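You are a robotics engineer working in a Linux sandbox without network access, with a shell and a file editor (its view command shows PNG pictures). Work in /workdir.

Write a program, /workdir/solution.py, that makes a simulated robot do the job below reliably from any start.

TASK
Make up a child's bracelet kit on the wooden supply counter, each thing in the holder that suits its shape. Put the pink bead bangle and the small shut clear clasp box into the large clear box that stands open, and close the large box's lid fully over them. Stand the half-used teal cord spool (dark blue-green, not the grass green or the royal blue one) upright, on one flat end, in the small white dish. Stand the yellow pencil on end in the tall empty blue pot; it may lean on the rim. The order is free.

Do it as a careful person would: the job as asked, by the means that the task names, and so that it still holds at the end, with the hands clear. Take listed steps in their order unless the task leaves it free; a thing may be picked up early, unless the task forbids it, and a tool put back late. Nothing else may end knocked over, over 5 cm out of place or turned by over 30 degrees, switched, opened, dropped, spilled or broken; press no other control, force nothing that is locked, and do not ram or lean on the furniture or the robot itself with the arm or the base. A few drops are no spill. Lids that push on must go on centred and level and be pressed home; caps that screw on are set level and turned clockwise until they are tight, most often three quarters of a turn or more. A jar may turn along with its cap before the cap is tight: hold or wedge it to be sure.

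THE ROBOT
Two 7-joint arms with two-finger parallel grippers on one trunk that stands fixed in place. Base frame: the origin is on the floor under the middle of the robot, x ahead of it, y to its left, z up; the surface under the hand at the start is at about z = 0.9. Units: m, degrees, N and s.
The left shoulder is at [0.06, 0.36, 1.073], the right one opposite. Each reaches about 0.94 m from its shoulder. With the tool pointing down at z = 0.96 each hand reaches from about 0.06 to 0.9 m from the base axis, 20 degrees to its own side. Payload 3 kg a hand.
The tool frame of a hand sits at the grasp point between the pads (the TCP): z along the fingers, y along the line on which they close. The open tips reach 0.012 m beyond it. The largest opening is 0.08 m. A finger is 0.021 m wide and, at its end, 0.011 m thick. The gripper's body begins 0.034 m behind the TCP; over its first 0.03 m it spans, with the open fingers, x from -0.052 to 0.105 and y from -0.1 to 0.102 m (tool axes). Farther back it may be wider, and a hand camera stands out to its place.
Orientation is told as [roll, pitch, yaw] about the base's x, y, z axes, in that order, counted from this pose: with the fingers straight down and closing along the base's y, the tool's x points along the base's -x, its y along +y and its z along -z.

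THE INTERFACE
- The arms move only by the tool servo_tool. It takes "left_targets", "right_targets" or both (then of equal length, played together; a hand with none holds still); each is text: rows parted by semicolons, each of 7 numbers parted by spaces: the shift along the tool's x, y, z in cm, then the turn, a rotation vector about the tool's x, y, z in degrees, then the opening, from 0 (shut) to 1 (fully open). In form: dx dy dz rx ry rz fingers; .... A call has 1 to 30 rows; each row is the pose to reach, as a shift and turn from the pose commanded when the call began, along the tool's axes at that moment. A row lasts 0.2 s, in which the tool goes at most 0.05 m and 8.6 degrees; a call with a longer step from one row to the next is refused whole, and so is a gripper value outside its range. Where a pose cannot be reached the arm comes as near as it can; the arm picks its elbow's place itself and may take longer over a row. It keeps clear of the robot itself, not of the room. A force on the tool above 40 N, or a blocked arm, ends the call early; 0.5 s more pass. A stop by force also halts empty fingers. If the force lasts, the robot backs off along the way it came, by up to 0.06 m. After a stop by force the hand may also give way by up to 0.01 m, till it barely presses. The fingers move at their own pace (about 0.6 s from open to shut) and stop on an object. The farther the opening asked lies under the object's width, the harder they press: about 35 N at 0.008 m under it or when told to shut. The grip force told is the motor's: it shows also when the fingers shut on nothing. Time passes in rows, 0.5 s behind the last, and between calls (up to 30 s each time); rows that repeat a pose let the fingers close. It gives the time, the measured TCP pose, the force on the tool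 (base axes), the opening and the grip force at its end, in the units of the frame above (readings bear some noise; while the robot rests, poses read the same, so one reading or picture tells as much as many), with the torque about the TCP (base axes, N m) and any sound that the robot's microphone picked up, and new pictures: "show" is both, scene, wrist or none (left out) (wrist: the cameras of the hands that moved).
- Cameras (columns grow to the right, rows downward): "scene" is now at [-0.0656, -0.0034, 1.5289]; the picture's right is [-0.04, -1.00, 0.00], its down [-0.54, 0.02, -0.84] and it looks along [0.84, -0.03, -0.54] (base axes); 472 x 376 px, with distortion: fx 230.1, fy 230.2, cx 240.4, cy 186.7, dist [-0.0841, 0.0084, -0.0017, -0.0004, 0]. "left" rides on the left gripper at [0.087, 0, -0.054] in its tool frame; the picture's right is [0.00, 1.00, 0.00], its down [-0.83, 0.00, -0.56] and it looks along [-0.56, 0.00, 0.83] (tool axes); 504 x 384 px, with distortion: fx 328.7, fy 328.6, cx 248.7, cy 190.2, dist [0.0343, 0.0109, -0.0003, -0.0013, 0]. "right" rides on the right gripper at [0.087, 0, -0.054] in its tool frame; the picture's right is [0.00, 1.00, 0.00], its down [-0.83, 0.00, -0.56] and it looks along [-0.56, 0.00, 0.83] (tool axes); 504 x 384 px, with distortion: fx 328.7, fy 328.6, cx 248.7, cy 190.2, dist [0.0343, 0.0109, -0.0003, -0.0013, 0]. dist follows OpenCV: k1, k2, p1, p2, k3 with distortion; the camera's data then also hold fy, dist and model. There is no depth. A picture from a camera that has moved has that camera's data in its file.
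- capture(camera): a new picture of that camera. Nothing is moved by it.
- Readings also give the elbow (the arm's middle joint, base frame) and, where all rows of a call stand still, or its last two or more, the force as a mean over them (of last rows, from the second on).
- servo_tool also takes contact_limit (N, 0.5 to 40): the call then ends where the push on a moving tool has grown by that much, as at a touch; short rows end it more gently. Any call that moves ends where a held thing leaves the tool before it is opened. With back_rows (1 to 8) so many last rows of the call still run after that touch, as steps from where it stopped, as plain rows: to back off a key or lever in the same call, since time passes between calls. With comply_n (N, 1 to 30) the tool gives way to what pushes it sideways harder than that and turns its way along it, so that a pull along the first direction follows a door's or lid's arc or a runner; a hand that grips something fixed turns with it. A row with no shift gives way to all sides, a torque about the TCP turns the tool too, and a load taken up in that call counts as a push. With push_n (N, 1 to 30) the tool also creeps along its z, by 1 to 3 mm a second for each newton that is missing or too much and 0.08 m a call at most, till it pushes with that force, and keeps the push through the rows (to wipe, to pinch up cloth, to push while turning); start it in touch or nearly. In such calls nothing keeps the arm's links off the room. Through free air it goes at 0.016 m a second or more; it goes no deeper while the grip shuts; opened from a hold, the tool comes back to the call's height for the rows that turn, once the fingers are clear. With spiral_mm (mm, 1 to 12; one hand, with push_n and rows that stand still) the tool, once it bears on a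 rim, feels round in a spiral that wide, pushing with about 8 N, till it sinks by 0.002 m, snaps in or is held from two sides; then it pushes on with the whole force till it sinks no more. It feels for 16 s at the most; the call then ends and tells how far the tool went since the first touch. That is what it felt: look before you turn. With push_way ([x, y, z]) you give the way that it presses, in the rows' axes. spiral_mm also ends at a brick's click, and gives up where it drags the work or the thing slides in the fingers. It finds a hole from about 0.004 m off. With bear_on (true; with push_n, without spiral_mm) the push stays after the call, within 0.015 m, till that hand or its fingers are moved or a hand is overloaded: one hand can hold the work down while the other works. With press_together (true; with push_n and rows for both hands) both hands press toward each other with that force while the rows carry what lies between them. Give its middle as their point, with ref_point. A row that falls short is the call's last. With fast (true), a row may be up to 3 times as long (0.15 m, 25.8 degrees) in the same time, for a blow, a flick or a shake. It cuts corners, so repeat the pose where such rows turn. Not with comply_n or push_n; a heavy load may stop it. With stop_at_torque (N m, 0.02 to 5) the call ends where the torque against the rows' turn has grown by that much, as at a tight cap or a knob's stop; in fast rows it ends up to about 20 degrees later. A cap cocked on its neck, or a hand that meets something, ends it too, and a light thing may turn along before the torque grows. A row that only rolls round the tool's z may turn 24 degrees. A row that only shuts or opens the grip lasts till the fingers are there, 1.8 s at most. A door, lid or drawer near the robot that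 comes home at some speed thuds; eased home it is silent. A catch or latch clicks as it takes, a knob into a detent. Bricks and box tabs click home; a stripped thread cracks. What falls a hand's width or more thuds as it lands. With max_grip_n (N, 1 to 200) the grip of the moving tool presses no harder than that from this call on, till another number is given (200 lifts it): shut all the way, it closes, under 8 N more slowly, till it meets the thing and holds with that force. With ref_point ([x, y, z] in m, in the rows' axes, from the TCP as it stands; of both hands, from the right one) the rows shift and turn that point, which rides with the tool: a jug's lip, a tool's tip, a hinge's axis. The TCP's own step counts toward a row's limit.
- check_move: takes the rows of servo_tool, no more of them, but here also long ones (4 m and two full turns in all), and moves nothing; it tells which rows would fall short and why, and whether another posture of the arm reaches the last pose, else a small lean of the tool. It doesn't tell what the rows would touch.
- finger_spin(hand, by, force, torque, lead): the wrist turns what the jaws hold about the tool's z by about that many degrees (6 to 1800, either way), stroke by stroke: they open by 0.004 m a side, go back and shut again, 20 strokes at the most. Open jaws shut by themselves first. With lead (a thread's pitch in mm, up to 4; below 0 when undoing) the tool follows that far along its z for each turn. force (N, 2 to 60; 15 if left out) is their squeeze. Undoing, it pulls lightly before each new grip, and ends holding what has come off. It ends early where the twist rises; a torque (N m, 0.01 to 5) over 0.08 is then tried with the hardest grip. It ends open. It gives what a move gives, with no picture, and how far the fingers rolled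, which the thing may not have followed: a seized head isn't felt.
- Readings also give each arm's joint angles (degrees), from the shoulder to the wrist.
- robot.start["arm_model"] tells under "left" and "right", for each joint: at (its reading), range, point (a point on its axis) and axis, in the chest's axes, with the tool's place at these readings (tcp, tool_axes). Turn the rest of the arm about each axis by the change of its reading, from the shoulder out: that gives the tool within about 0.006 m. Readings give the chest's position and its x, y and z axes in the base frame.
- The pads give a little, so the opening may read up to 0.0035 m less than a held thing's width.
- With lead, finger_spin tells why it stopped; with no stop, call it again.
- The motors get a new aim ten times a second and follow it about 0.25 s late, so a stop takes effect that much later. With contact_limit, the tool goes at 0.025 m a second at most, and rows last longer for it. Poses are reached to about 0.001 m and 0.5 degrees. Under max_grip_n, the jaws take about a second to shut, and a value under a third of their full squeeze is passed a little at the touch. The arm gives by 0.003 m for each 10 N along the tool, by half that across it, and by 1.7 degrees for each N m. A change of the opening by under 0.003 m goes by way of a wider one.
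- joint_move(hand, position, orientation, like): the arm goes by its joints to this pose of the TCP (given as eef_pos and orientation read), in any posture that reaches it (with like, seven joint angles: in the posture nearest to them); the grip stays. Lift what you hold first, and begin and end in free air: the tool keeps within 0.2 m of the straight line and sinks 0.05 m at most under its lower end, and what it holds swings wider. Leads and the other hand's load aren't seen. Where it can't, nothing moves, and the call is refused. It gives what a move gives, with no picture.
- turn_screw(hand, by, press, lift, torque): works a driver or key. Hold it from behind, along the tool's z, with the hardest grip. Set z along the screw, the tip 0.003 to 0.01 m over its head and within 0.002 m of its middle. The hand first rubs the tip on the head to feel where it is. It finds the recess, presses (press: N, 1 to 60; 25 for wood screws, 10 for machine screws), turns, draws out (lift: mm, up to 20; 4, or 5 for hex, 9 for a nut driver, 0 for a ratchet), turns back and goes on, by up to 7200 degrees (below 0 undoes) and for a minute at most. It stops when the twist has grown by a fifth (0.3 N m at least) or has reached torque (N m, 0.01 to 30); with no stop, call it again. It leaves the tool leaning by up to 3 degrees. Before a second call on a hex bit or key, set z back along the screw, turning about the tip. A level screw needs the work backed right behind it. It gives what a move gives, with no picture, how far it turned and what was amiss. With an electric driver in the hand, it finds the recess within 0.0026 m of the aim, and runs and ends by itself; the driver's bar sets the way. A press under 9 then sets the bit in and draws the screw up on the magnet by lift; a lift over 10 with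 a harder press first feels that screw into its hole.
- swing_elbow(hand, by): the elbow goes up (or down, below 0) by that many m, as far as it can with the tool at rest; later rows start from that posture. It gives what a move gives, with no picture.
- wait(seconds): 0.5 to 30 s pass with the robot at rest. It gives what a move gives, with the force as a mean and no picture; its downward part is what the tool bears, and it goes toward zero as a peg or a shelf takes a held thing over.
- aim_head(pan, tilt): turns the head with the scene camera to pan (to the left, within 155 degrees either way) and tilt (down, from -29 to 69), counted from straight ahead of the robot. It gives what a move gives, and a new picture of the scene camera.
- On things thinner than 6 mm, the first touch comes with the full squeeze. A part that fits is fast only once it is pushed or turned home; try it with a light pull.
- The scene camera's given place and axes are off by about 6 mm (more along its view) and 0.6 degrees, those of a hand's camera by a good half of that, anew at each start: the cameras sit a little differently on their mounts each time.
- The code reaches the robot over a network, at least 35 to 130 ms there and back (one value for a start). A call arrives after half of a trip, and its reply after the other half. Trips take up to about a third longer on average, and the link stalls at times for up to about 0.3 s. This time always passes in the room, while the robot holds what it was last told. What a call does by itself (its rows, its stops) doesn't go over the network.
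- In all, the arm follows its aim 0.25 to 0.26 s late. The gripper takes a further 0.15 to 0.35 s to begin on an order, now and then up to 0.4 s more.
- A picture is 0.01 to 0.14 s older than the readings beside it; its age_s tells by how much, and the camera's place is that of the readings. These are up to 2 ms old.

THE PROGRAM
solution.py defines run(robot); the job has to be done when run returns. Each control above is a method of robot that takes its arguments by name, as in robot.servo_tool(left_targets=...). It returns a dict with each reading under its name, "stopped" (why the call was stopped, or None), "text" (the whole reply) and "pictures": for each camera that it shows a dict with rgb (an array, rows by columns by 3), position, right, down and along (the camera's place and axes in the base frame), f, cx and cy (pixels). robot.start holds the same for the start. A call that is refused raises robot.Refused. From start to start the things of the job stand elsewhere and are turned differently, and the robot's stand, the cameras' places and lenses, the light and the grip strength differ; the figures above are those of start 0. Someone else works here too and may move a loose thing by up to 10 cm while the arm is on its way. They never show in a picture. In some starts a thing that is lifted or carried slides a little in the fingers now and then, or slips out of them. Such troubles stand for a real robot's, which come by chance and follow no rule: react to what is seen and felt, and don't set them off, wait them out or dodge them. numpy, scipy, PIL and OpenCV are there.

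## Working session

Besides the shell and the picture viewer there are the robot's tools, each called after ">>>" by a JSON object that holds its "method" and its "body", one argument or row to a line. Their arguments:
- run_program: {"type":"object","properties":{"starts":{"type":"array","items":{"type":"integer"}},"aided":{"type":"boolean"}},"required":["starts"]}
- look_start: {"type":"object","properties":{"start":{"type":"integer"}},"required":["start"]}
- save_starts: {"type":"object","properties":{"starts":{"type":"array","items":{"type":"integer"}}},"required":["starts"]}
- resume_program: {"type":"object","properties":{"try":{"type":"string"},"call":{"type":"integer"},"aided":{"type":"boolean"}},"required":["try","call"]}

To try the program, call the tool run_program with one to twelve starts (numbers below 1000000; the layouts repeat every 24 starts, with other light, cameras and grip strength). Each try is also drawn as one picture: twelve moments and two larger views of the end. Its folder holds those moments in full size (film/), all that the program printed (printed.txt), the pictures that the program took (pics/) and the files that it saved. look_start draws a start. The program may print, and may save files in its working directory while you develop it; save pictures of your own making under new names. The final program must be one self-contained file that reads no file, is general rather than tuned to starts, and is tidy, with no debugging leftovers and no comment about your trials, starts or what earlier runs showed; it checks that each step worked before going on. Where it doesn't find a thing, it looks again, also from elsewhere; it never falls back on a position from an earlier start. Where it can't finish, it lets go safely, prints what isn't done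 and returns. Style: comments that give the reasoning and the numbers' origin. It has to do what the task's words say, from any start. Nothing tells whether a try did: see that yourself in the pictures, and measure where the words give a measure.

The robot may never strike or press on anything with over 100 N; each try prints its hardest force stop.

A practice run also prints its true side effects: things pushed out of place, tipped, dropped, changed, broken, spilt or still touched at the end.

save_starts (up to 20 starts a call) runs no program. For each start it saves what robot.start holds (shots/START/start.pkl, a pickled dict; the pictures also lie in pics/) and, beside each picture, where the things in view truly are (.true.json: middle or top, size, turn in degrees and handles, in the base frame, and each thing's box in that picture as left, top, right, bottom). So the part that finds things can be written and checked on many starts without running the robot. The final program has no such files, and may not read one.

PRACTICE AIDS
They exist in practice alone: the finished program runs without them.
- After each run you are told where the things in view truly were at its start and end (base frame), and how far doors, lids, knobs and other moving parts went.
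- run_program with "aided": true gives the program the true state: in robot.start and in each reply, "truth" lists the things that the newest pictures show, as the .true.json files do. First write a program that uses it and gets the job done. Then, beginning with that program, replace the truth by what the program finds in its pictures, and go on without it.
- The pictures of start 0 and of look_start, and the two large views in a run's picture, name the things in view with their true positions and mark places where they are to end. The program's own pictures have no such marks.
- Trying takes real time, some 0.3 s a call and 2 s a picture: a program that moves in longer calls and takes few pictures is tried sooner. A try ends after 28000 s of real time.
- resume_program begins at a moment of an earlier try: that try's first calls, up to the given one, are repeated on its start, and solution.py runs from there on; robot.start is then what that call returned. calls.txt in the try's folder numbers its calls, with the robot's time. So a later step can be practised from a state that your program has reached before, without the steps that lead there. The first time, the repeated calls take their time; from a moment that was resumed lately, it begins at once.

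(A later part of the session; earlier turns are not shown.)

>>> {"method": "run_program", "body": {
  "starts": [134,144,147],
  "aided": true
}}

```text
start 134: the program ran to its end; ended at 325 s after 172 calls; force stops 0; side effects: none; picture: runs/035_start134/film.png
truly, at the start (base frame, m): bead bangle middle [0.693, -0.423, 0.904], turned 10.0 degrees; card box middle [0.627, -0.069, 0.918], turned -178.0 degrees; clasp box middle [0.602, -0.33, 0.904], turned -97.0 degrees; card box lid middle [0.63, -0.137, 0.991], turned to 100.1 degrees (shut 0.0, open 170.0); half-used cord spool middle [0.714, 0.15, 0.923], turned -32.0 degrees; sorting dish middle [0.807, 0.028, 0.916], turned -1.0 degrees; pencil middle [0.524, 0.171, 0.904], turned -78.0 degrees; spare tool pot middle [0.733, 0.335, 0.955], turned 18.0 degrees; spray bottle trigger middle [0.864, -0.304, 1.125], turned to -0.0 degrees (shut 0.0, open 20.0); clasp box lid middle [0.602, -0.33, 0.912], turned to -0.0 degrees (shut 0.0, open 170.0); lobster clasp middle [0.588, -0.352, 0.903], turned -89.0 degrees; lobster clasp middle [0.599, -0.353, 0.903], turned 75.0 degrees; lobster clasp middle [0.61, -0.355, 0.903], turned -112.0 degrees; spray bottle middle [0.87, -0.34, 1.035], turned -80.0 degrees; microfibre cloth middle [0.607, -0.582, 0.903]
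truly, at the end (base frame, m): bead bangle middle [0.693, -0.423, 0.904], turned 10.0 degrees; card box middle [0.627, -0.069, 0.918], turned -178.0 degrees; clasp box middle [0.602, -0.33, 0.904], turned -97.0 degrees; card box lid middle [0.63, -0.137, 0.991], turned to 100.1 degrees (shut 0.0, open 170.0); half-used cord spool middle [0.806, 0.027, 0.927], turned 4.0 degrees; sorting dish middle [0.807, 0.028, 0.916], turned -1.0 degrees; pencil middle [0.524, 0.171, 0.904], turned -78.0 degrees; spare tool pot middle [0.733, 0.335, 0.955], turned 18.0 degrees; clasp box lid middle [0.602, -0.33, 0.912], turned to -0.0 degrees (shut 0.0, open 170.0)
truly, parts that move: card box lid turns from 0 (shut) to 170 (open) degrees: 100.1 at the start, 100.1 to 100.1 on the way, 100.1 at the end; spray bottle trigger turns from 0 (shut) to 20 (open) degrees: -0 at the start, -0 to -0 on the way, -0 at the end; clasp box lid turns from 0 (shut) to 170 (open) degrees: -0 at the start, -0 to -0 on the way, -0 at the end; top supply unit drawer slides from 0 (shut) to 475 (open) mm: 0 at the start, 0 to 0 on the way, 0 at the end; second supply unit drawer slides from 0 (shut) to 475 (open) mm: 0 at the start, 0 to 0 on the way, 0 at the end
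The spool slipped out of the fingers.
The kit is made up.

start 144: the program ran to its end; ended at 138 s after 68 calls; force stops 0; side effects: none; picture: runs/035_start144/film.png
truly, at the start (base frame, m): bead bangle middle [0.449, -0.299, 0.904], turned 1.0 degrees; card box middle [0.612, -0.178, 0.918], turned -170.0 degrees; clasp box middle [0.49, -0.419, 0.904], turned -37.0 degrees; card box lid middle [0.623, -0.245, 0.991], turned to 100.1 degrees (shut 0.0, open 170.0); half-used cord spool middle [0.613, 0.183, 0.923], turned 7.0 degrees; sorting dish middle [0.768, -0.035, 0.916], turned -143.0 degrees; pencil middle [0.507, 0.142, 0.904], turned 77.0 degrees; spare tool pot middle [0.61, 0.291, 0.955], turned -81.0 degrees; spray bottle trigger middle [0.814, -0.304, 1.125], turned to -0.0 degrees (shut 0.0, open 20.0); bead jar lid middle [0.8, 0.21, 0.994], turned -90.0 degrees; spray bottle middle [0.82, -0.34, 1.035], turned -80.0 degrees; clasp box lid middle [0.49, -0.419, 0.912], turned to -0.0 degrees (shut 0.0, open 170.0); bead jar middle [0.8, 0.21, 0.949], turned -90.0 degrees
truly, at the end (base frame, m): bead bangle middle [0.449, -0.299, 0.904], turned 1.0 degrees; card box middle [0.612, -0.178, 0.918], turned -170.0 degrees; clasp box middle [0.49, -0.419, 0.904], turned -37.0 degrees; card box lid middle [0.623, -0.245, 0.991], turned to 100.1 degrees (shut 0.0, open 170.0); half-used cord spool middle [0.769, -0.035, 0.927], turned 14.0 degrees; sorting dish middle [0.768, -0.035, 0.916], turned -143.0 degrees; pencil middle [0.507, 0.142, 0.904], turned 77.0 degrees; spare tool pot middle [0.61, 0.291, 0.955], turned -81.0 degrees; clasp box lid middle [0.49, -0.419, 0.912], turned to -0.0 degrees (shut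 0.0, open 170.0); lobster clasp middle [0.509, -0.433, 0.903], turned 135.0 degrees; microfibre cloth middle [0.557, -0.582, 0.903]
truly, parts that move: card box lid turns from 0 (shut) to 170 (open) degrees: 100.1 at the start, 100.1 to 100.1 on the way, 100.1 at the end; spray bottle trigger turns from 0 (shut) to 20 (open) degrees: -0 at the start, -0 to -0 on the way, -0 at the end; clasp box lid turns from 0 (shut) to 170 (open) degrees: -0 at the start, -0 to -0 on the way, -0 at the end; top supply unit drawer slides from 0 (shut) to 475 (open) mm: 0 at the start, 0 to 0 on the way, 0 at the end; second supply unit drawer slides from 0 (shut) to 475 (open) mm: 0 at the start, 0 to 0 on the way, 0 at the end
The spool slipped out of the fingers.
The kit is made up.

start 147: the program ran to its end; ended at 102 s after 41 calls; force stops 0; side effects: spool half tipped; picture: runs/035_start147/film.png
truly, at the start (base frame, m): bead bangle middle [0.542, -0.359, 0.904], turned -104.0 degrees; card box middle [0.763, -0.093, 0.918], turned -49.0 degrees; clasp box middle [0.654, -0.352, 0.904], turned 125.0 degrees; card box lid middle [0.815, -0.048, 0.991], turned to 100.1 degrees (shut 0.0, open 170.0); half-used cord spool middle [0.506, -0.014, 0.923], turned -84.0 degrees; sorting dish middle [0.783, 0.087, 0.916], turned -131.0 degrees; pencil middle [0.521, 0.131, 0.904], turned -133.0 degrees; spare tool pot middle [0.547, 0.325, 0.955], turned -96.0 degrees; spray bottle trigger middle [0.864, -0.304, 1.125], turned to -0.0 degrees (shut 0.0, open 20.0); lobster clasp middle [0.631, -0.339, 0.903], turned 111.0 degrees; clasp box lid middle [0.654, -0.352, 0.912], turned to -0.0 degrees (shut 0.0, open 170.0); lobster clasp middle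 [0.64, -0.333, 0.903], turned -62.0 degrees
truly, at the end (base frame, m): bead bangle middle [0.542, -0.359, 0.904], turned -104.0 degrees; card box middle [0.763, -0.093, 0.918], turned -49.0 degrees; clasp box middle [0.654, -0.352, 0.904], turned 125.0 degrees; card box lid middle [0.813, -0.05, 0.991], turned to 97.9 degrees (shut 0.0, open 170.0); half-used cord spool middle [0.784, 0.083, 0.928], turned -100.0 degrees; sorting dish middle [0.784, 0.087, 0.916], turned -131.0 degrees; pencil middle [0.521, 0.131, 0.904], turned -133.0 degrees; spare tool pot middle [0.547, 0.325, 0.955], turned -96.0 degrees
truly, parts that move: card box lid turns from 0 (shut) to 170 (open) degrees: 100.1 at the start, 97.9 to 100.1 on the way, 97.9 at the end; spray bottle trigger turns from 0 (shut) to 20 (open) degrees: -0 at the start, -0 to -0 on the way, -0 at the end; clasp box lid turns from 0 (shut) to 170 (open) degrees: -0 at the start, -0 to -0 on the way, -0 at the end; top supply unit drawer slides from 0 (shut) to 475 (open) mm: 0 at the start, 0 to 0 on the way, 0 at the end; second supply unit drawer slides from 0 (shut) to 475 (open) mm: 0 at the start, 0 to 0 on the way, 0 at the end
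The spool slipped out of the fingers.
Not done: the spool does not stand in the dish.
```

```bash
cd /workdir; for s in 134 144 147; do echo == $s; sed -n '/FAULT/,$p' runs/035_start$s/log.txt | grep -v "track -> v[0-9]* spool \(True \|False \) [eL!]\|dish True\|seek\|find -> v.. [bcpd]" | cut -c1-130 | head -42; done
```

```text
== 134
 31  74   FAULT spool dish
 35  84   still_holds -> SLIP at [  0.785   0.019   1.011 -23.893  -4.695 -10.833] 
 40  87     find -> v11 spool True 0.55(0.92) 0.76(0.92) 1.00(0.93) !! err -5 9 °0 tilt 90/90 
 42  98   choose -> spool right ASIDE [  0.799   0.033   0.953  48.535  22.481 -19.865] 
 45 106    find -> v12 spool False 0.47(0.95) 0.49(0.94) 0.30(0.94) 0.74(0.96) LOST 
 47 112    find -> v13 spool False 0.48(0.95) 0.45(0.94) 0.36(0.94) 0.26(0.94) 0.73(0.96) LOST 
 52 120     find -> v14 spool True 0.60(0.94) 0.51(0.94) 0.40(0.94) 0.35(0.93) 1.06(0.91) err 1 1 °0 tilt 90/90 
 54 132   choose -> spool left ASIDE [  0.806   0.036   0.953 -51.408 -11.724  -9.357] 
 56 136   track -> v15 spool True 0.96(0.94) err -1 -2 °0 tilt 90/90 
 58 138   track -> v16 spool True 0.84(0.94) err 0 -3 °0 tilt 90/90 
 60 143    feel -> False left 0.1 mm 
 62 149   take -> True w 0.0449 
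 65 153   read_hold -> v17 0.95(0.92) slide [-5.  3.  6.] turn [-4.  5. -4.] err 8 3 °0 tilt 86/90 
 67 156   land [ 0.652  0.119  0.955 -4.004 -4.028 -5.114] ASIDE
 69 163    feel -> False left 0.1 mm 
 73 167     find -> v18 spool True 0.49(0.92) 0.49(0.92) 0.95(0.94) err 3 0 °0 tilt 90/90 
 73 167   land -> True 
 74 167   choose -> spool left  [  0.647   0.138   0.924 -87.337 -23.974  -1.115] 
 76 175   track -> v19 spool True 1.03(0.75) err -1 -1 °0 tilt 90/90 
 80 182    feel -> False left 0.4 mm 
 82 187   take -> True w 0.0477 
 86 195   read_hold -> v21 1.02(0.54) slide [0. 0. 0.] turn [0. 0. 0.] err -0 1 °0 tilt 0/3 
 86 195   track -> v21 dish False  LOST 
 94 205   read_hold -> v23 1.03(0.54) slide [0. 0. 0.] turn [0. 0. 0.] err -0 1 °0 tilt 0/3 
 94 205   track -> v23 dish False  LOST 
102 215   read_hold -> v25 1.03(0.54) slide [0. 0. 0.] turn [0. 0. 0.] err -0 1 °0 tilt 0/3 
102 215   track -> v25 dish False  LOST 
110 226   read_hold -> v27 1.03(0.54) slide [0. 0. 0.] turn [0. 0. 0.] err -0 1 °0 tilt 0/4 
110 226   track -> v27 dish False  LOST 
118 236   read_hold -> v29 1.03(0.54) slide [0. 0. 0.] turn [0. 0. 0.] err -1 1 °0 tilt 0/3 
118 236   track -> v29 dish False  LOST 
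126 247   read_hold -> v31 1.03(0.54) slide [0. 0. 0.] turn [0. 0. 0.] err -0 1 °0 tilt 0/3 
126 247   track -> v31 dish False  LOST 
134 258   read_hold -> v33 1.03(0.54) slide [0. 0. 0.] turn [0. 0. 0.] err -1 1 °0 tilt 0/4 
134 258   track -> v33 dish False  LOST 
143 272   read_hold -> v35 1.04(0.54) slide [0. 0. 0.] turn [0. 0. 0.] err -1 -0 °0 tilt 0/3 
145 274   land [  0.66    0.16    0.944 -90.     66.     -0.   ] ASIDE
147 282    feel -> True left 4.8 mm 
151 286    track -> v36 spool True 1.05(0.55) err -2 0 °0 tilt 0/0 
151 286   land -> True 
152 286   choose -> spool left  [  0.66    0.161   0.944 -75.    -21.25   -5.694] 
154 292   track -> v37 spool True 1.13(0.93) err -2 1 °0 tilt 0/0 
== 144
 38  90   FAULT spool dish
 42  98   still_holds -> SLIP at [  0.75   -0.022   1.013  11.911   2.526 -11.6  ] 
 47 101     find -> v14 spool True 0.28(0.90) 1.12(0.82) err 0 -1 °0 tilt 0/0 
 48 101   choose -> spool right  [  0.676   0.074   0.944  15.      3.106 -11.591] 
 50 105   track -> v15 spool True 1.14(0.93) err -1 -0 °0 tilt 0/0 
 52 106   track -> v16 spool True 1.11(0.93) err -1 -0 °0 tilt 0/0 
 54 111    feel -> False left 0.7 mm 
 56 116   take -> True w 0.0480 
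 59 118   read_hold -> v17 1.10(0.93) slide [0. 0. 0.] turn [0. 0. 0.] err -1 -0 °0 tilt 0/0 
 61 121   land [  0.767  -0.035   0.947  12.      2.495 -11.738] 
 63 128    feel -> True left 3.8 mm 
 67 133    track -> v18 spool True 1.07(0.91) err -1 -0 °0 tilt 0/0 
 67 133   land -> True 
 68 138  END cpu 41
== 147
 31  78   FAULT spool dish
 35  88   still_holds -> SLIP at [ 0.764  0.09   1.012 47.903 -0.081  0.246] 
 40  91     find -> v11 spool True 0.48(0.92) 0.57(0.92) 1.00(0.93) err 2 1 °0 tilt 90/90 
 40  91   choose -> spool NOPLAN 
 40  91  bring -> !! spool NOT DONE cpu 10
 40  91   choose -> spool NOPLAN 
 40  91  bring -> !! spool NOT DONE 
 41 102  END cpu 41
```

```bash
cd /workdir; ls; ls dev src old; wc -l src/*; cat dev/build.sh
```

```text
dev
old
pics
runs
shots
solution.py
src
start0
dev:
__pycache__
a.pkl
a.txt
aided_sight.py
b.pkl
b.txt
base.py
build.sh
cal.pkl
cam.py
camoff.pkl
data.py
ed.py
g.png
grid.py
lay.py
lg.sh
m0.png
m1.png
mont.py
nv.py
offplan.py
patch.py
rep.py
show.py
t.py
t1.py
t10.py
t11.py
t12.py
t12s.py
t13.py
t14.py
t15.py
t16.py
t2.py
t3.py
t4.py
t5.py
t6.py
t7.py
t8.py
t9.py
tab.py
u1.py
u2.py
vis.py

old:
aided_sight.py
clean_018.py
offplan.py
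src_v1
vis.py

src:
1_head.py
2a_view.py
2b_shapes.py
3_arm.py
4_sight.py
5_plan.py
6_job.py
  171 src/1_head.py
  236 src/2a_view.py
   98 src/2b_shapes.py
  224 src/3_arm.py
  253 src/4_sight.py
  418 src/5_plan.py
  377 src/6_job.py
 1777 total
cd /workdir
cat src/[1-6]*.py > solution.py
if [ "$1" = dev ]; then cat dev/patch.py >> solution.py; echo "ONLY='$2'; FAULT='$3'" >> solution.py; fi
python3 -c "import ast;ast.parse(open('solution.py').read())"
```

```bash
cd /workdir; cat src/1_head.py src/2a_view.py src/2b_shapes.py
```

```text
"""Make up the bracelet kit: clasp box and bangle into the large box, lid shut, spool
into the dish, pencil into the pot.

Things are found by fitting their known shapes to the pictures.  Each move is chosen from
many candidates by the arm's reach and by its distance from all that stands on the counter.
A thing is looked at again right before it is gripped, a holder and the held thing right
before it is set down, and each result once the hand has let go.

Units: m, degrees, N.  A "pose" of a hand is (x, y, z, yaw, lean about x, lean about y); its
yaw is not wrapped, so that a blend of two poses turns the wrist the way its last joint allows.
"""
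import functools
import heapq
import itertools
from collections import namedtuple

import cv2
import numpy as np
from scipy.ndimage import maximum_filter
from scipy.spatial.transform import Rotation

# ------------------------------------------------------------------ sizes and geometry

TABLE = 0.9                               # the counter's top; grips on flat things feel for it
COUNTER = np.array([[0.38, -0.85], [1.08, 0.48]])   # corners of the area that is searched

# The things, measured from pictures at known distances.
BOX = np.array([0.150, 0.111, 0.036])     # large box; its hinge runs along the +y rim
BOX_INNER = np.array([0.073, 0.0535])     # from its middle to the walls
BOX_FLOOR, LID_T = 0.002, 0.004            # thickness of its floor and of its lid
CLASP = np.array([0.068, 0.045, 0.015])   # the shut clasp box
RING_R, BEAD = 0.029, 0.008               # bangle: circle through the beads, bead's width
SPOOL_R, SPOOL_H = 0.0245, 0.046
DISH_R, DISH_H, DISH_FLOOR = 0.0415, 0.033, 0.004
PENCIL_L, PENCIL_D = 0.172, 0.008         # its point is at +x
POT_R, POT_FOOT_R, POT_H = 0.059, 0.046, 0.109

# Half sizes of the things that are carried, and where they belong.
HALF = {"clasp": CLASP / 2,
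        "bangle": np.array([RING_R + BEAD / 2, RING_R + BEAD / 2, BEAD / 2]),
        "spool": np.array([SPOOL_R, SPOOL_R, SPOOL_H / 2]),
        "pencil": np.array([PENCIL_L, PENCIL_D, PENCIL_D]) / 2}
ROUND = ("bangle", "spool")
HOLDER = {"clasp": "box", "bangle": "box", "spool": "dish", "pencil": "pot"}

# The hand, from its data sheet.
OPENING, TIP, FINGER_HALF = 0.08, 0.012, 0.0105
CAMERA = np.array([0.087, 0.0, -0.054])
DOWN = np.diag([-1.0, 1.0, -1.0])         # the tool's axes at orientation zero
UP = np.array([0.0, 0.0, 1.0])


def rot(x=0.0, y=0.0, z=0.0):
    """The rotation matrix of a rotation vector in degrees."""
    return cv2.Rodrigues(np.radians([float(x), float(y), float(z)]))[0]


def rotvec(matrix):
    """The rotation vector of a matrix, by way of its quaternion (sound near half turns too)."""
    return Rotation.from_matrix(matrix).as_rotvec(degrees=True)


def unit(v):
    return v / ((v @ v) ** 0.5 + 1e-12)


def wrap(angle, period=360.0):
    return (angle + period / 2) % period - period / 2


class Frame(namedtuple("Frame", "origin axes")):
    """A place with its axes as columns.  A thing's own frame is at the middle of its underside."""

    def place(self, points):
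        return self.origin + np.asarray(points, float) @ self.axes.T

    def local(self, points):
        return (points - self.origin) @ self.axes

    def __matmul__(self, inner):
        return Frame(self.place(inner.origin), self.axes @ inner.axes)

    @property
    def inverse(self):
        return Frame(-self.origin @ self.axes, self.axes.T)

    @property
    def yaw(self):
        return np.degrees(np.arctan2(self.axes[1, 0], self.axes[0, 0]))

    @property
    def tilt(self):
        return np.degrees(np.arccos(min(abs(self.axes[2, 2]), 1)))

    def is_near(self, other, distance, angle):
        return (np.linalg.norm(self.origin - other.origin) < distance
                and np.linalg.norm(rotvec(self.axes.T @ other.axes)) < angle)


def step(x=0.0, y=0.0, z=0.0, yaw=0.0):
    return Frame(np.array([x, y, z], float), rot(z=yaw))


# The spool turned over, and laid down.
OTHER_END = Frame(SPOOL_H * UP, rot(x=180))
ON_ITS_SIDE = Frame(np.array([SPOOL_H / 2, 0, SPOOL_R]), rot(y=-90))


def axes(pose):
    """The tool's axes at a pose, as columns."""
    return rot(pose[4], pose[5]) @ rot(z=pose[3]) @ DOWN


def frame_of(pose):
    return Frame(pose[:3], axes(pose))


def pose_of(tool, near_yaw):
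    """The pose of this frame of the tool whose yaw is nearest to near_yaw."""
    z = tool.axes[:, 2]
    lean = unit(np.array([z[1], -z[0]])) * np.degrees(np.arccos(np.clip(-z[2], -1, 1)))
    yaw = Frame(tool.origin, rot(*lean).T @ tool.axes @ DOWN).yaw
    return np.array([*tool.origin, near_yaw + wrap(yaw - near_yaw), *lean])


def shifted(pose, by):
    return np.concatenate([pose[:3] + by, pose[3:]])


def backed(pose, by):
    """The pose drawn back along the fingers."""
    return shifted(pose, -by * axes(pose)[:, 2])


def apart(a, b):
    """How far two poses are apart; a degree counts as 2 mm, what it moves the hand's corners."""
    return np.linalg.norm((a - b) * [1, 1, 1, 0.002, 0.002, 0.002])


def blend(a, b, stride, turn):
    """Poses from behind a up to b, at most stride and turn apart."""
    d = b - a
    n = int(np.ceil(max(np.linalg.norm(d[:3]) / stride, (abs(d[3]) + np.hypot(*d[4:])) / turn, 1)))
    return [a + d * i / n for i in range(1, n + 1)]


def circle(radius, z, count, centre=(0.0, 0.0), stretch=1.0):
    a = np.linspace(0, 2 * np.pi, count, endpoint=False)
    return np.column_stack([centre[0] + radius * np.cos(a),
                            centre[1] + stretch * radius * np.sin(a), np.full(count, z)])


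def line(a, b, count):
    return np.linspace(np.asarray(a, float), np.asarray(b, float), count)


def corners(low, high):
    return np.array(list(itertools.product(*zip(low, high))), float)


def hull(name):
    """The outermost points of a carried thing, in its own frame."""
    x, y, z = HALF[name]
    if name in ROUND:
        return np.vstack([circle(x, 0, 16), circle(x, 2 * z, 16)])
    return corners((-x, -y, 0), (x, y, 2 * z))


def hinge(angle):
    """The large lid's frame in its box's: it reaches along -y, with z to its outside."""
    return Frame(np.array([0, BOX[1] / 2, BOX[2]]), rot(x=-angle))

# ----------------------------------------------------------------------------- pictures

COLOURS = ("wood", "grey", "pink", "yellow", "teal", "green", "blue", "red", "dark", "haze",
           "not pink", "not yellow", "not teal", "not blue", "not red")
LINES, WAYS = ("wire", "streak", "edge"), 8     # lines are sorted into this many directions
CHANNEL = ({name: i for i, name in enumerate(COLOURS)}
           | {name: len(COLOURS) + i * WAYS for i, name in enumerate(LINES)})
TURNS = np.float32([(np.cos(a), np.sin(a)) for a in np.arange(WAYS) * np.pi / WAYS])
UNSEEN = 0.25                             # what a hidden point counts: more than a miss, less than a hit


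def ramp(value, zero, one):
    return np.clip((value - zero) / (one - zero), 0, 1)


def smooth(image, sigma):
    return cv2.GaussianBlur(image, (0, 0), sigma)


def slope(image, dx, dy):
    return cv2.Sobel(image, cv2.CV_32F, dx, dy) / (8 if dx + dy == 1 else 4)


def ridges(image, sigma):
    """For each direction, how much each pixel lies on a bright line of about this half width."""
    image = smooth(image, sigma)
    xx, xy, yy = (slope(image, *order) * sigma ** 2 for order in ((2, 0), (1, 1), (0, 2)))
    bends = [(c * c * xx + 2 * c * s * xy + s * s * yy, s * s * xx - 2 * c * s * xy + c * c * yy) for c, s in TURNS]
    return [1 - np.exp(-np.maximum(-across - np.abs(along) - 0.004, 0) / 0.02) for along, across in bends]


def channels(rgb, pixel):
    """How much each pixel, which spans this many m, is of each colour and of each kind of line.

    Colours are logarithms of ratios, counted from the counter's wood in the same picture:
    that takes out the exposure, the colour cast and most of the shade.
    """
    red, light, blue = np.log(rgb.astype(np.float32) + 8).transpose(2, 0, 1)
    u, v = smooth(red - light, 0.7), smooth(blue - light, 0.7)
    woody = (0.02 < u) & (u < 0.35) & (-0.5 < v) & (v < -0.17) & (light > 4.2)
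    wood = [np.median(c[woody]) for c in (u, v, light)] if woody.mean() > 0.02 else (0.14, -0.27, 5.2)
    u, v, light = u - wood[0], v - wood[1], light - wood[2]
    haze = v - u                          # white and clear things are bluer than wood; its grain is not
    lit = ramp(light, -2.2, -1.8)
    found = {
        "wood": ramp(np.hypot(u, v), 0.2, 0.1) * ramp(light, -1.1, -0.8),
        "grey": ramp(haze, 0.1, 0.2) * ramp(np.hypot(u + 0.11, v - 0.2), 0.24, 0.15) * ramp(light, -1.1, -0.8),
        "pink": ramp(u, 0.12, 0.28) * ramp(v, 0.12, 0.25) * ramp(u - v, 0.55, 0.35) * lit,
        "yellow": ramp(v, -0.12, -0.35) * ramp(np.abs(u), 0.3, 0.18) * lit,
        "teal": ramp(u, -0.28, -0.48) * ramp(v, -0.06, 0.06) * ramp(v, 0.5, 0.36) * lit,
        "green": ramp(u, -0.25, -0.45) * ramp(v, 0.02, -0.1) * lit,
        "blue": ramp(v, 0.38, 0.55) * ramp(u, -0.1, -0.25) * lit,
        "red": ramp(u - v, 0.3, 0.55) * ramp(v, 0.05, 0.2) * lit,
        "dark": ramp(light, -0.9, -1.3),
        "haze": ramp(smooth(haze, 1.5), 0.015, 0.05) * ramp(haze, 0.5, 0.4)}
    planes = [1 - found[name[4:]] if name.startswith("not ") else found[name] for name in COLOURS]

    # The rims of the clear boxes show as pale wires 1.5 mm wide, and a far pencil as a streak
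    # that is yellower than its ground; other things have edges.
    planes += ridges(haze + 0.5 * light, np.clip(0.0006 / pixel, 1.0, 2.2)) + ridges(-0.5 * v, 1.0)
    steps = [(slope(c, 1, 0), slope(c, 0, 1)) for c in (smooth(0.6 * light, 1.0), smooth(u, 0.8), smooth(v, 0.8))]
    edges = [sum(np.abs(c * y - s * x) - np.abs(c * x + s * y) for x, y in steps) for c, s in TURNS]
    return planes + [1 - np.exp(-np.maximum(e - 0.008, 0) / 0.05) for e in edges]


class View:
    """A picture made ready to try shapes on.

    hidden: bodies (their corners) that block the view.  shift: how far the camera is known
    to sit from its given place.
    """

    def __init__(self, picture, hidden=(), shift=0.0):
        self.camera, self.eye = picture, np.asarray(picture["position"], float) + shift
        self.axes = np.array([picture["right"], picture["down"], picture["along"]], float)
        self.distance = max(self.eye[2] - TABLE - 0.02, 0.05) / max(-self.axes[2, 2], 0.5)
        covered = np.zeros(picture["rgb"].shape[:2], np.uint8)
        for body in hidden:
            column, row, ahead = self.pixels(body)
            if ahead.sum() > 2:
                hull = cv2.convexHull(np.column_stack([column, row])[ahead].astype(np.int32))
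                cv2.fillConvexPoly(covered, hull, 1)
        self.open = cv2.dilate(covered, np.ones((9, 9))) == 0
        self.open[[0, -1]] = self.open[:, [0, -1]] = False
        # Each level has half the size of the last and keeps the best value round each pixel,
        # so that a shape which is laid on only roughly still meets its lines.
        planes = channels(picture["rgb"], self.distance / picture["f"])
        planes = [(255 * plane * self.open).astype(np.uint8) for plane in planes]
        self.levels = []
        for _ in range(5):
            self.levels.append(np.array(planes))
            planes = [cv2.dilate(plane, np.ones((3, 3)))[::2, ::2] for plane in planes]

    def pixels(self, points):
        """Columns and rows of points, and whether they lie ahead of the camera."""
        x, y, z = (np.float32(self.axes) @ np.float32(points - self.eye).reshape(-1, 3).T).reshape(3, *points.shape[:-1])
        ahead, z = z > 0.01, np.maximum(z, 0.01)
        x, y = x / z, y / z
        # The lens's formula holds only within the picture; its skew terms are under a pixel.
        square = np.minimum(x * x + y * y, 2.5)
        f, cx, cy, k1, k2 = np.float32([*(self.camera[key] for key in ("f", "cx", "cy")), *self.camera["dist"][:2]])
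        scale = f * (1 + k1 * square + k2 * square * square)
        return cx + scale * x, cy + scale * y, ahead

    def sample(self, part, slack, distance):
        """A part's channel at its points, and which of them are seen.

        A miss by slack (m) is forgiven, counted at this distance from the camera.
        """
        level = int(np.clip(np.round(np.log2(slack * self.camera["f"] / distance + 1e-9)), 0, len(self.levels) - 1))
        column, row, seen = self.pixels(part.points)
        index = CHANNEL[part.channel]
        if part.tangents is not None:
            to_column, to_row, _ = self.pixels(part.points + 0.002 * part.tangents)
            index += np.round(np.arctan2(to_row - row, to_column - column) * (WAYS / np.pi)).astype(int) % WAYS
        if part.normals is not None:
            seen &= np.einsum("...i,...i->...", self.eye - part.points, part.normals) > 0
        row, column = (np.clip(v + 0.5, 0, size - 1).astype(int) for v, size in zip((row, column), self.open.shape))
        seen &= self.open[row, column]
        return np.float32([self.levels[level][index, row >> level, column >> level] * seen / 255, seen])


# -------------------------------------------------------------------- fitting of shapes

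# A shape is a list of parts: points of a thing at which a channel should show, at a mean of
# "full" in a plain view.  Points on lines have tangents; those seen from one side have normals.
Part = namedtuple("Part", "channel points full weight tangents normals", defaults=(1.0, 1.0, None, None))
# match: how well what is seen of a shape agrees, about 1 in a plain view.  shown: how much of
# it is seen, from 0.3 for nothing to 1.
Fit = namedtuple("Fit", "frame match shown")


def moved(shape, frame):
    """A shape set into another frame, or into a stack of frames at once."""
    def turned(vectors):
        return None if vectors is None else vectors @ np.swapaxes(frame.axes, -1, -2)
    return [part._replace(points=np.expand_dims(frame.origin, -2) + turned(part.points),
                          tangents=turned(part.tangents), normals=turned(part.normals)) for part in shape]


def rating(shape, tallies):
    """A shape's score and the most that a plain view of the same points would give.

    tallies: for each part, its value and its sightings per point.  The mean over the parts
    is a geometric one, so that no part can make up for a missing one; nor does a part gain
    much beyond its full value.
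    """
    total = 0.0
    for part, (value, seen) in zip(shape, tallies):
        means = (np.array([value / part.full, seen]) + 0.1 * UNSEEN) / (seen + 0.1)
        total += part.weight * np.log(0.035 + 1.7 * np.tanh(means / 1.5))
    return np.exp(total / sum(part.weight for part in shape))


def rate(views, shape, frames, slack=0.0):
    """The rating of a shape at a frame, or at each of a stack of frames."""
    distances = [np.linalg.norm(view.eye - frames.origin.reshape(-1, 3).mean(0)) for view in views]
    return rating(shape, [sum(view.sample(part, slack, d) for view, d in zip(views, distances)).mean(-1)
                          for part in moved(shape, frames)])


def best_of(views, shape, frames, slack):
    """The number of the frame in a list at which a shape fits best, and that fit."""
    scores, shown = rate(views, shape, Frame(*map(np.array, zip(*frames))), slack)
    k = int(np.argmax(scores))
    return k, Fit(frames[k], scores[k] / shown[k], shown[k])


def fit(views, shape, frame, reach, slack=0.0):
    """The best fit of a shape near a frame.

    reach: how far it may be shifted along (m) and turned about (degrees) its own axes.
    The best of many random tries breed the next ones, which scatter less and less.
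    """
    views = [view for view in views if rate([view], shape, frame)[1] > 0.38]
    if not views:
        return Fit(frame, 0.0, 0.0)
    # Views from different places disagree by some 2 mm.
    slack = max(slack, 0.002 * (len(views) > 1))
    random, reach = np.random.default_rng(0), np.asarray(reach, float)
    size = max(np.linalg.norm(part.points, axis=1).max() for part in shape)
    span = max(reach[:3].max(), 0.5 * size * np.radians(reach[3:].max()))
    count = 40 * 2 ** np.count_nonzero(reach)
    tries, scatter = random.uniform(-1, 1, (2 * count, 6)), 0.3
    while True:
        moves = tries * reach
        frames = Frame(frame.place(moves[:, :3]), frame.axes @ Rotation.from_rotvec(moves[:, 3:], True).as_matrix())
        scores, shown = rate(views, shape, frames, max(0.7 * scatter * span, slack))
        best = np.argsort(-scores)[:count // 10]
        if scatter * span < 0.0004:
            k = best[0]
            return Fit(Frame(frames.origin[k], frames.axes[k]), scores[k] / shown[k], shown[k])
        scatter *= 0.62
        children = np.repeat(tries[best], 9, 0)
        tries = np.vstack([tries[best], np.clip(children + random.normal(0, scatter, children.shape), -1, 1)])


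CELL = 0.005


def ground(area, edge=0):
    """A grid of points on the counter between two corners, and edge cells more all round."""
    xs, ys = (np.arange(a - edge * CELL, b + edge * CELL, CELL) for a, b in area.T)
    return np.stack(np.meshgrid(xs, ys, [TABLE], indexing="ij"), -1)[:, :, 0]


def search(views, shape, area, yaws):
    """The best few fits of a shape that stands anywhere in an area of the counter.

    Each channel is charted from above once for each height and direction; a part's tally at
    all places is then a sum of shifted charts.  The peaks are fitted closely.
    """
    edge = int(max(np.hypot(*part.points[:, :2].T).max() for part in shape) / CELL) + 2
    grid = ground(area, edge)
    rows, columns = np.subtract(grid.shape[:2], 2 * edge)

    @functools.cache
    def chart(channel, height, tangent, normal):
        part = Part(channel, grid + height * UP, 1, 1, tangent and np.array(tangent), normal and np.array(normal))
        return sum(view.sample(part, CELL, view.distance) for view in views)

    def tally(part):
        total = 0.0
        for k, point in enumerate(part.points):
            i, j = edge + np.round(point[:2] / CELL).astype(int)
            ways = (v if v is None else tuple(np.round(1.6 * v[k])) for v in (part.tangents, part.normals))
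            total += chart(part.channel, round(point[2] / CELL) * CELL, *ways)[:, i:i + rows, j:j + columns]
        return total / len(part.points)

    scores = np.array([rating(shape, map(tally, moved(shape, step(yaw=yaw))))[0] for yaw in yaws])
    tops = maximum_filter(scores, (len(yaws) // 2 + 1, 7, 7), mode=("wrap", "nearest", "nearest"))
    peaks = np.argwhere((scores == tops) & (scores > 0.75 * scores.max()))
    fits = [fit(views, shape, step(*grid[i + edge, j + edge], yaws[k]), [0.009, 0.009, 0, 0, 0, 12 * (len(yaws) > 1)])
            for k, i, j in peaks[np.argsort(-scores[tuple(peaks.T)])[:6]]]
    return sorted(fits, key=lambda f: -f.match * f.shown)

# ------------------------------------------------------------------- how the things look

def rings(channel, radii, z, count=24, full=1.0, weight=1.0, facing=None):
    """Level circles.  facing: they are seen only from within this angle of straight outward."""
    points = np.vstack([circle(r, h, count) for r, h in np.broadcast(radii, z)])
    out = np.tile(circle(1.0, 0.0, count), (len(points) // count, 1))
    return Part(channel, points, full, weight, np.cross(UP, out) if channel in LINES else None,
                None if facing is None else out * np.cos(np.radians(facing)) + UP * np.sin(np.radians(facing)))


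def outline(channel, x, y, heights, count, full=1.0, weight=1.0):
    """Rectangles with these half sizes: a part for each pair of sides."""
    along = [line((0.005 - x, s * y, z), (x - 0.005, s * y, z), count) for s in (1, -1) for z in heights]
    across = [line((s * x, 0.005 - y, z), (s * x, y - 0.005, z), count) for s in (1, -1) for z in heights]
    return [Part(channel, np.vstack(sides), full, weight, np.tile(way, (len(sides) * count, 1)) if channel in LINES else None)
            for sides, way in ((along, np.eye(3)[0]), (across, np.eye(3)[1]))]


def patch(channel, x, y, z, count=4, full=1.0, weight=1.0):
    points = [(a, b, z) for a in np.linspace(-x, x, count) for b in np.linspace(-y, y, count)]
    return Part(channel, np.array(points), full, weight)


def stroke(channel, a, b, count, full=1.0, weight=1.0):
    """A straight line and its mirror image in y."""
    sides = [line(a, b, count) * [1, s, 1] for s in (1, -1)]
    tangents = np.repeat([unit(side[-1] - side[0]) for side in sides], count, 0)
    return Part(channel, np.vstack(sides), full, weight, tangents if channel in LINES else None)


# The outline of the dark fingertips at full opening, in the tool's frame.
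FINGERTIPS = [stroke("edge", (0.0063, 0.042, 0.0116), (0.0063, 0.0482, 0.0116), 10),
              stroke("edge", (0.0063, 0.0502, 0.0096), (0.0063, 0.0502, -0.0019), 10),
              stroke("edge", (0.0033, 0.0487, -0.0039), (-0.0073, 0.0487, -0.0039), 10),
              stroke("edge", (-0.0103, 0.043, -0.0039), (-0.0103, 0.0467, -0.0039), 10),
              stroke("dark", (0.0063, 0.042, 0.0096), (0.0063, 0.0487, 0.0096), 4),
              stroke("dark", (0.0063, 0.0487, 0.0096), (0.0063, 0.0487, -0.0019), 4)]

# Each thing in its own frame, which lies on its support under its middle.  The sizes were
# fitted to close pictures.
SHAPES = {
    "box": outline("wire", 0.074, 0.054, [0.0013], 14, 0.6) + outline("wire", 0.074, 0.054, [0.0353], 14, 0.6)
           + [patch("wood", 0.06, 0.04, 0.0, full=0.5), patch("haze", 0.06, 0.04, 0.01, full=0.8)],
    "clasp": outline("wire", 0.0333, 0.0213, [0.0013, 0.0093, 0.0131], 7, 0.55)
             + outline("grey", 0.032, 0.02, [0.007], 5, 0.9, 0.4) + outline("wood", 0.045, 0.033, [0.007], 5, 0.8, 0.4)
             + [patch("grey", 0.024, 0.012, 0.012, full=0.7, weight=0.5)],
    "bangle": [rings("pink", RING_R, 0.004, 40, 0.7, 2), rings("not pink", [0.021, 0.037], 0.004),
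               rings("wood", 0.01, 0.0, 8, 0.7, 0.5)],
    # Only its cord tells the teal spool from the others; that shows under the flange from aside.
    "spool": [rings("teal", 0.02, [0.012, 0.02], 16, 0.8, 2, -14), rings("grey", 0.02, SPOOL_H, 16),
              rings("edge", 0.0242, SPOOL_H, full=0.7), rings("edge", 0.0154, SPOOL_H, 16, 0.7, 0.5),
              rings("edge", 0.0235, 0.002, full=0.6, weight=0.5, facing=-20)],
    "dish": [rings("edge", 0.0413, 0.0336, 36, 0.7, 2), rings("grey", [0.012, 0.028, 0.038], 0.0336, 16),
             rings("wood", 0.047, 0.0336, full=0.7), rings("wood", 0.042, 0.0, 16, 0.9, 0.5, -20)],
    "pencil": [stroke("yellow", (-0.058, 0.001, 0.005), (0.07, 0.001, 0.005), 16, 0.9, 2),
               stroke("edge", (-0.058, 0.0038, 0.004), (0.07, 0.0038, 0.004), 12, 0.7),
               stroke("not yellow", (-0.058, 0.009, 0.004), (0.07, 0.009, 0.004), 8),
               stroke("not blue", (-0.058, 0.009, 0.004), (0.07, 0.009, 0.004), 8),
               stroke("grey", (-0.074, 0.001, 0.005), (-0.065, 0.001, 0.005), 4, 0.8, 0.5),
               stroke("yellow", (-0.061, 0.001, 0.005), (-0.053, 0.001, 0.005), 4, 0.9, 0.5),
               stroke("yellow", (0.065, 0.001, 0.005), (0.073, 0.001, 0.005), 4, 0.9, 0.5),
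               stroke("not yellow", (0.077, 0.002, 0.004), (0.087, 0.002, 0.004), 4, 0.9, 0.5),
               stroke("wood", (0.089, 0.001, 0.004), (0.097, 0.001, 0.004), 4, 0.8, 0.5)],
    "pot": [rings("blue", [0.025, 0.053, 0.047, 0.041], [POT_H, POT_H, 0.06, 0.01], 16, weight=2),
            rings("edge", 0.058, POT_H, 36, 0.8), rings("edge", 0.0455, 0.0, 24, 0.8, facing=-15),
            rings("wood", 0.055, 0.0, full=0.8, facing=-20)],
    "jar": [rings("red", [0.012, 0.028], 0.1, 12, weight=2), rings("edge", 0.034, 0.1, full=0.7),
            rings("not red", 0.044, 0.1, full=0.7), rings("haze", 0.033, [0.015, 0.05], 16, 0.8, facing=-25),
            rings("wood", 0.043, 0.0, full=0.8, facing=-25)],
    # The spray bottle by its green label, and the lamp by its foot.
    "bottle": [stroke("edge", (-0.027, 0, 0.095), (-0.022, 0.036, 0.095), 8, 0.8),
               stroke("edge", (-0.025, 0, 0.004), (-0.02, 0.036, 0.004), 8, 0.8),
               stroke("edge", (-0.02, 0.04, 0.015), (-0.02, 0.04, 0.09), 8, 0.8),
               stroke("green", (-0.026, 0.005, 0.012), (-0.022, 0.033, 0.088), 12, 0.5),
               stroke("grey", (-0.022, 0.033, 0.103), (-0.012, 0.005, 0.17), 8),
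               stroke("wood", (-0.038, 0, 0), (-0.034, 0.05, 0), 6)],
    "lamp": [rings("grey", [0.03, 0.055, 0.077], 0.015, 16, 0.9, 2), rings("edge", 0.085, 0.012, 36, 0.5),
             rings("wood", 0.1, 0.005, full=0.7)],
}
# Things in the hand, where no wood need be round them.  The pencil is seen by the head's camera.
HELD = {"clasp": [part for part in SHAPES["clasp"] if part.channel != "wood"],
        "bangle": [rings("pink", [RING_R - 0.002, RING_R + 0.002], 0.004, 40, 0.7, 2), rings("not pink", [0.021, 0.037], 0.004)],
        "spool": [rings("teal", 0.02, [0.007, 0.02, 0.032], 16, 0.8, 2, -14), *SHAPES["spool"][1:]],
        "pencil": [stroke("streak", (-0.01, 0, 0.004), (0.065, 0, 0.004), 16, 0.7)]}
# A tipped spool: its cord, whichever way that points, and all of it, with cord up to both flanges.
CORD = [rings("teal", [0.006, 0.012, 0.017], 0.035, 12), rings("not teal", 0.04, 0.035, weight=3)]
TIPPED = ([rings("teal", 0.02, z, 16, 0.8, facing=facing) for z, facing in ((0.006, -14), (0.023, -14), (0.038, -38))]
          + SHAPES["spool"][1:])
# The large lid in its hinge's frame: its sides, the label at its middle and its free edge.
LID = (moved([outline("wire", 0.0735, 0.054, [LID_T], 12, 0.5)[1], *outline("edge", 0.0397, 0.018, [LID_T], 8, 0.45, 0.5),
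              patch("grey", 0.034, 0.013, LID_T, full=0.7)], step(y=-0.056))
       + moved([stroke("wire", (-0.068, 0, LID_T), (0.068, 0, LID_T), 12, 0.5)], step(y=-0.1105)))
# The upper half of the pencil, along x from its foot, as it looks from any side.
SHAFT = [Part("yellow", line((0.09, 0, 0), (0.142, 0, 0), 16), 0.9, 2),
         Part("not yellow", np.vstack([circle(0.014, x, 6)[:, ::-1] for x in (0.09, 0.11, 0.13)]), 0.8)]
# The turns at which a thing is looked for; which side of the box has the lid is told later.
YAWS = {"box": range(0, 180, 6), "clasp": range(0, 180, 12), "pencil": range(0, 360, 6), "bottle": range(-80, 100, 20)}
```

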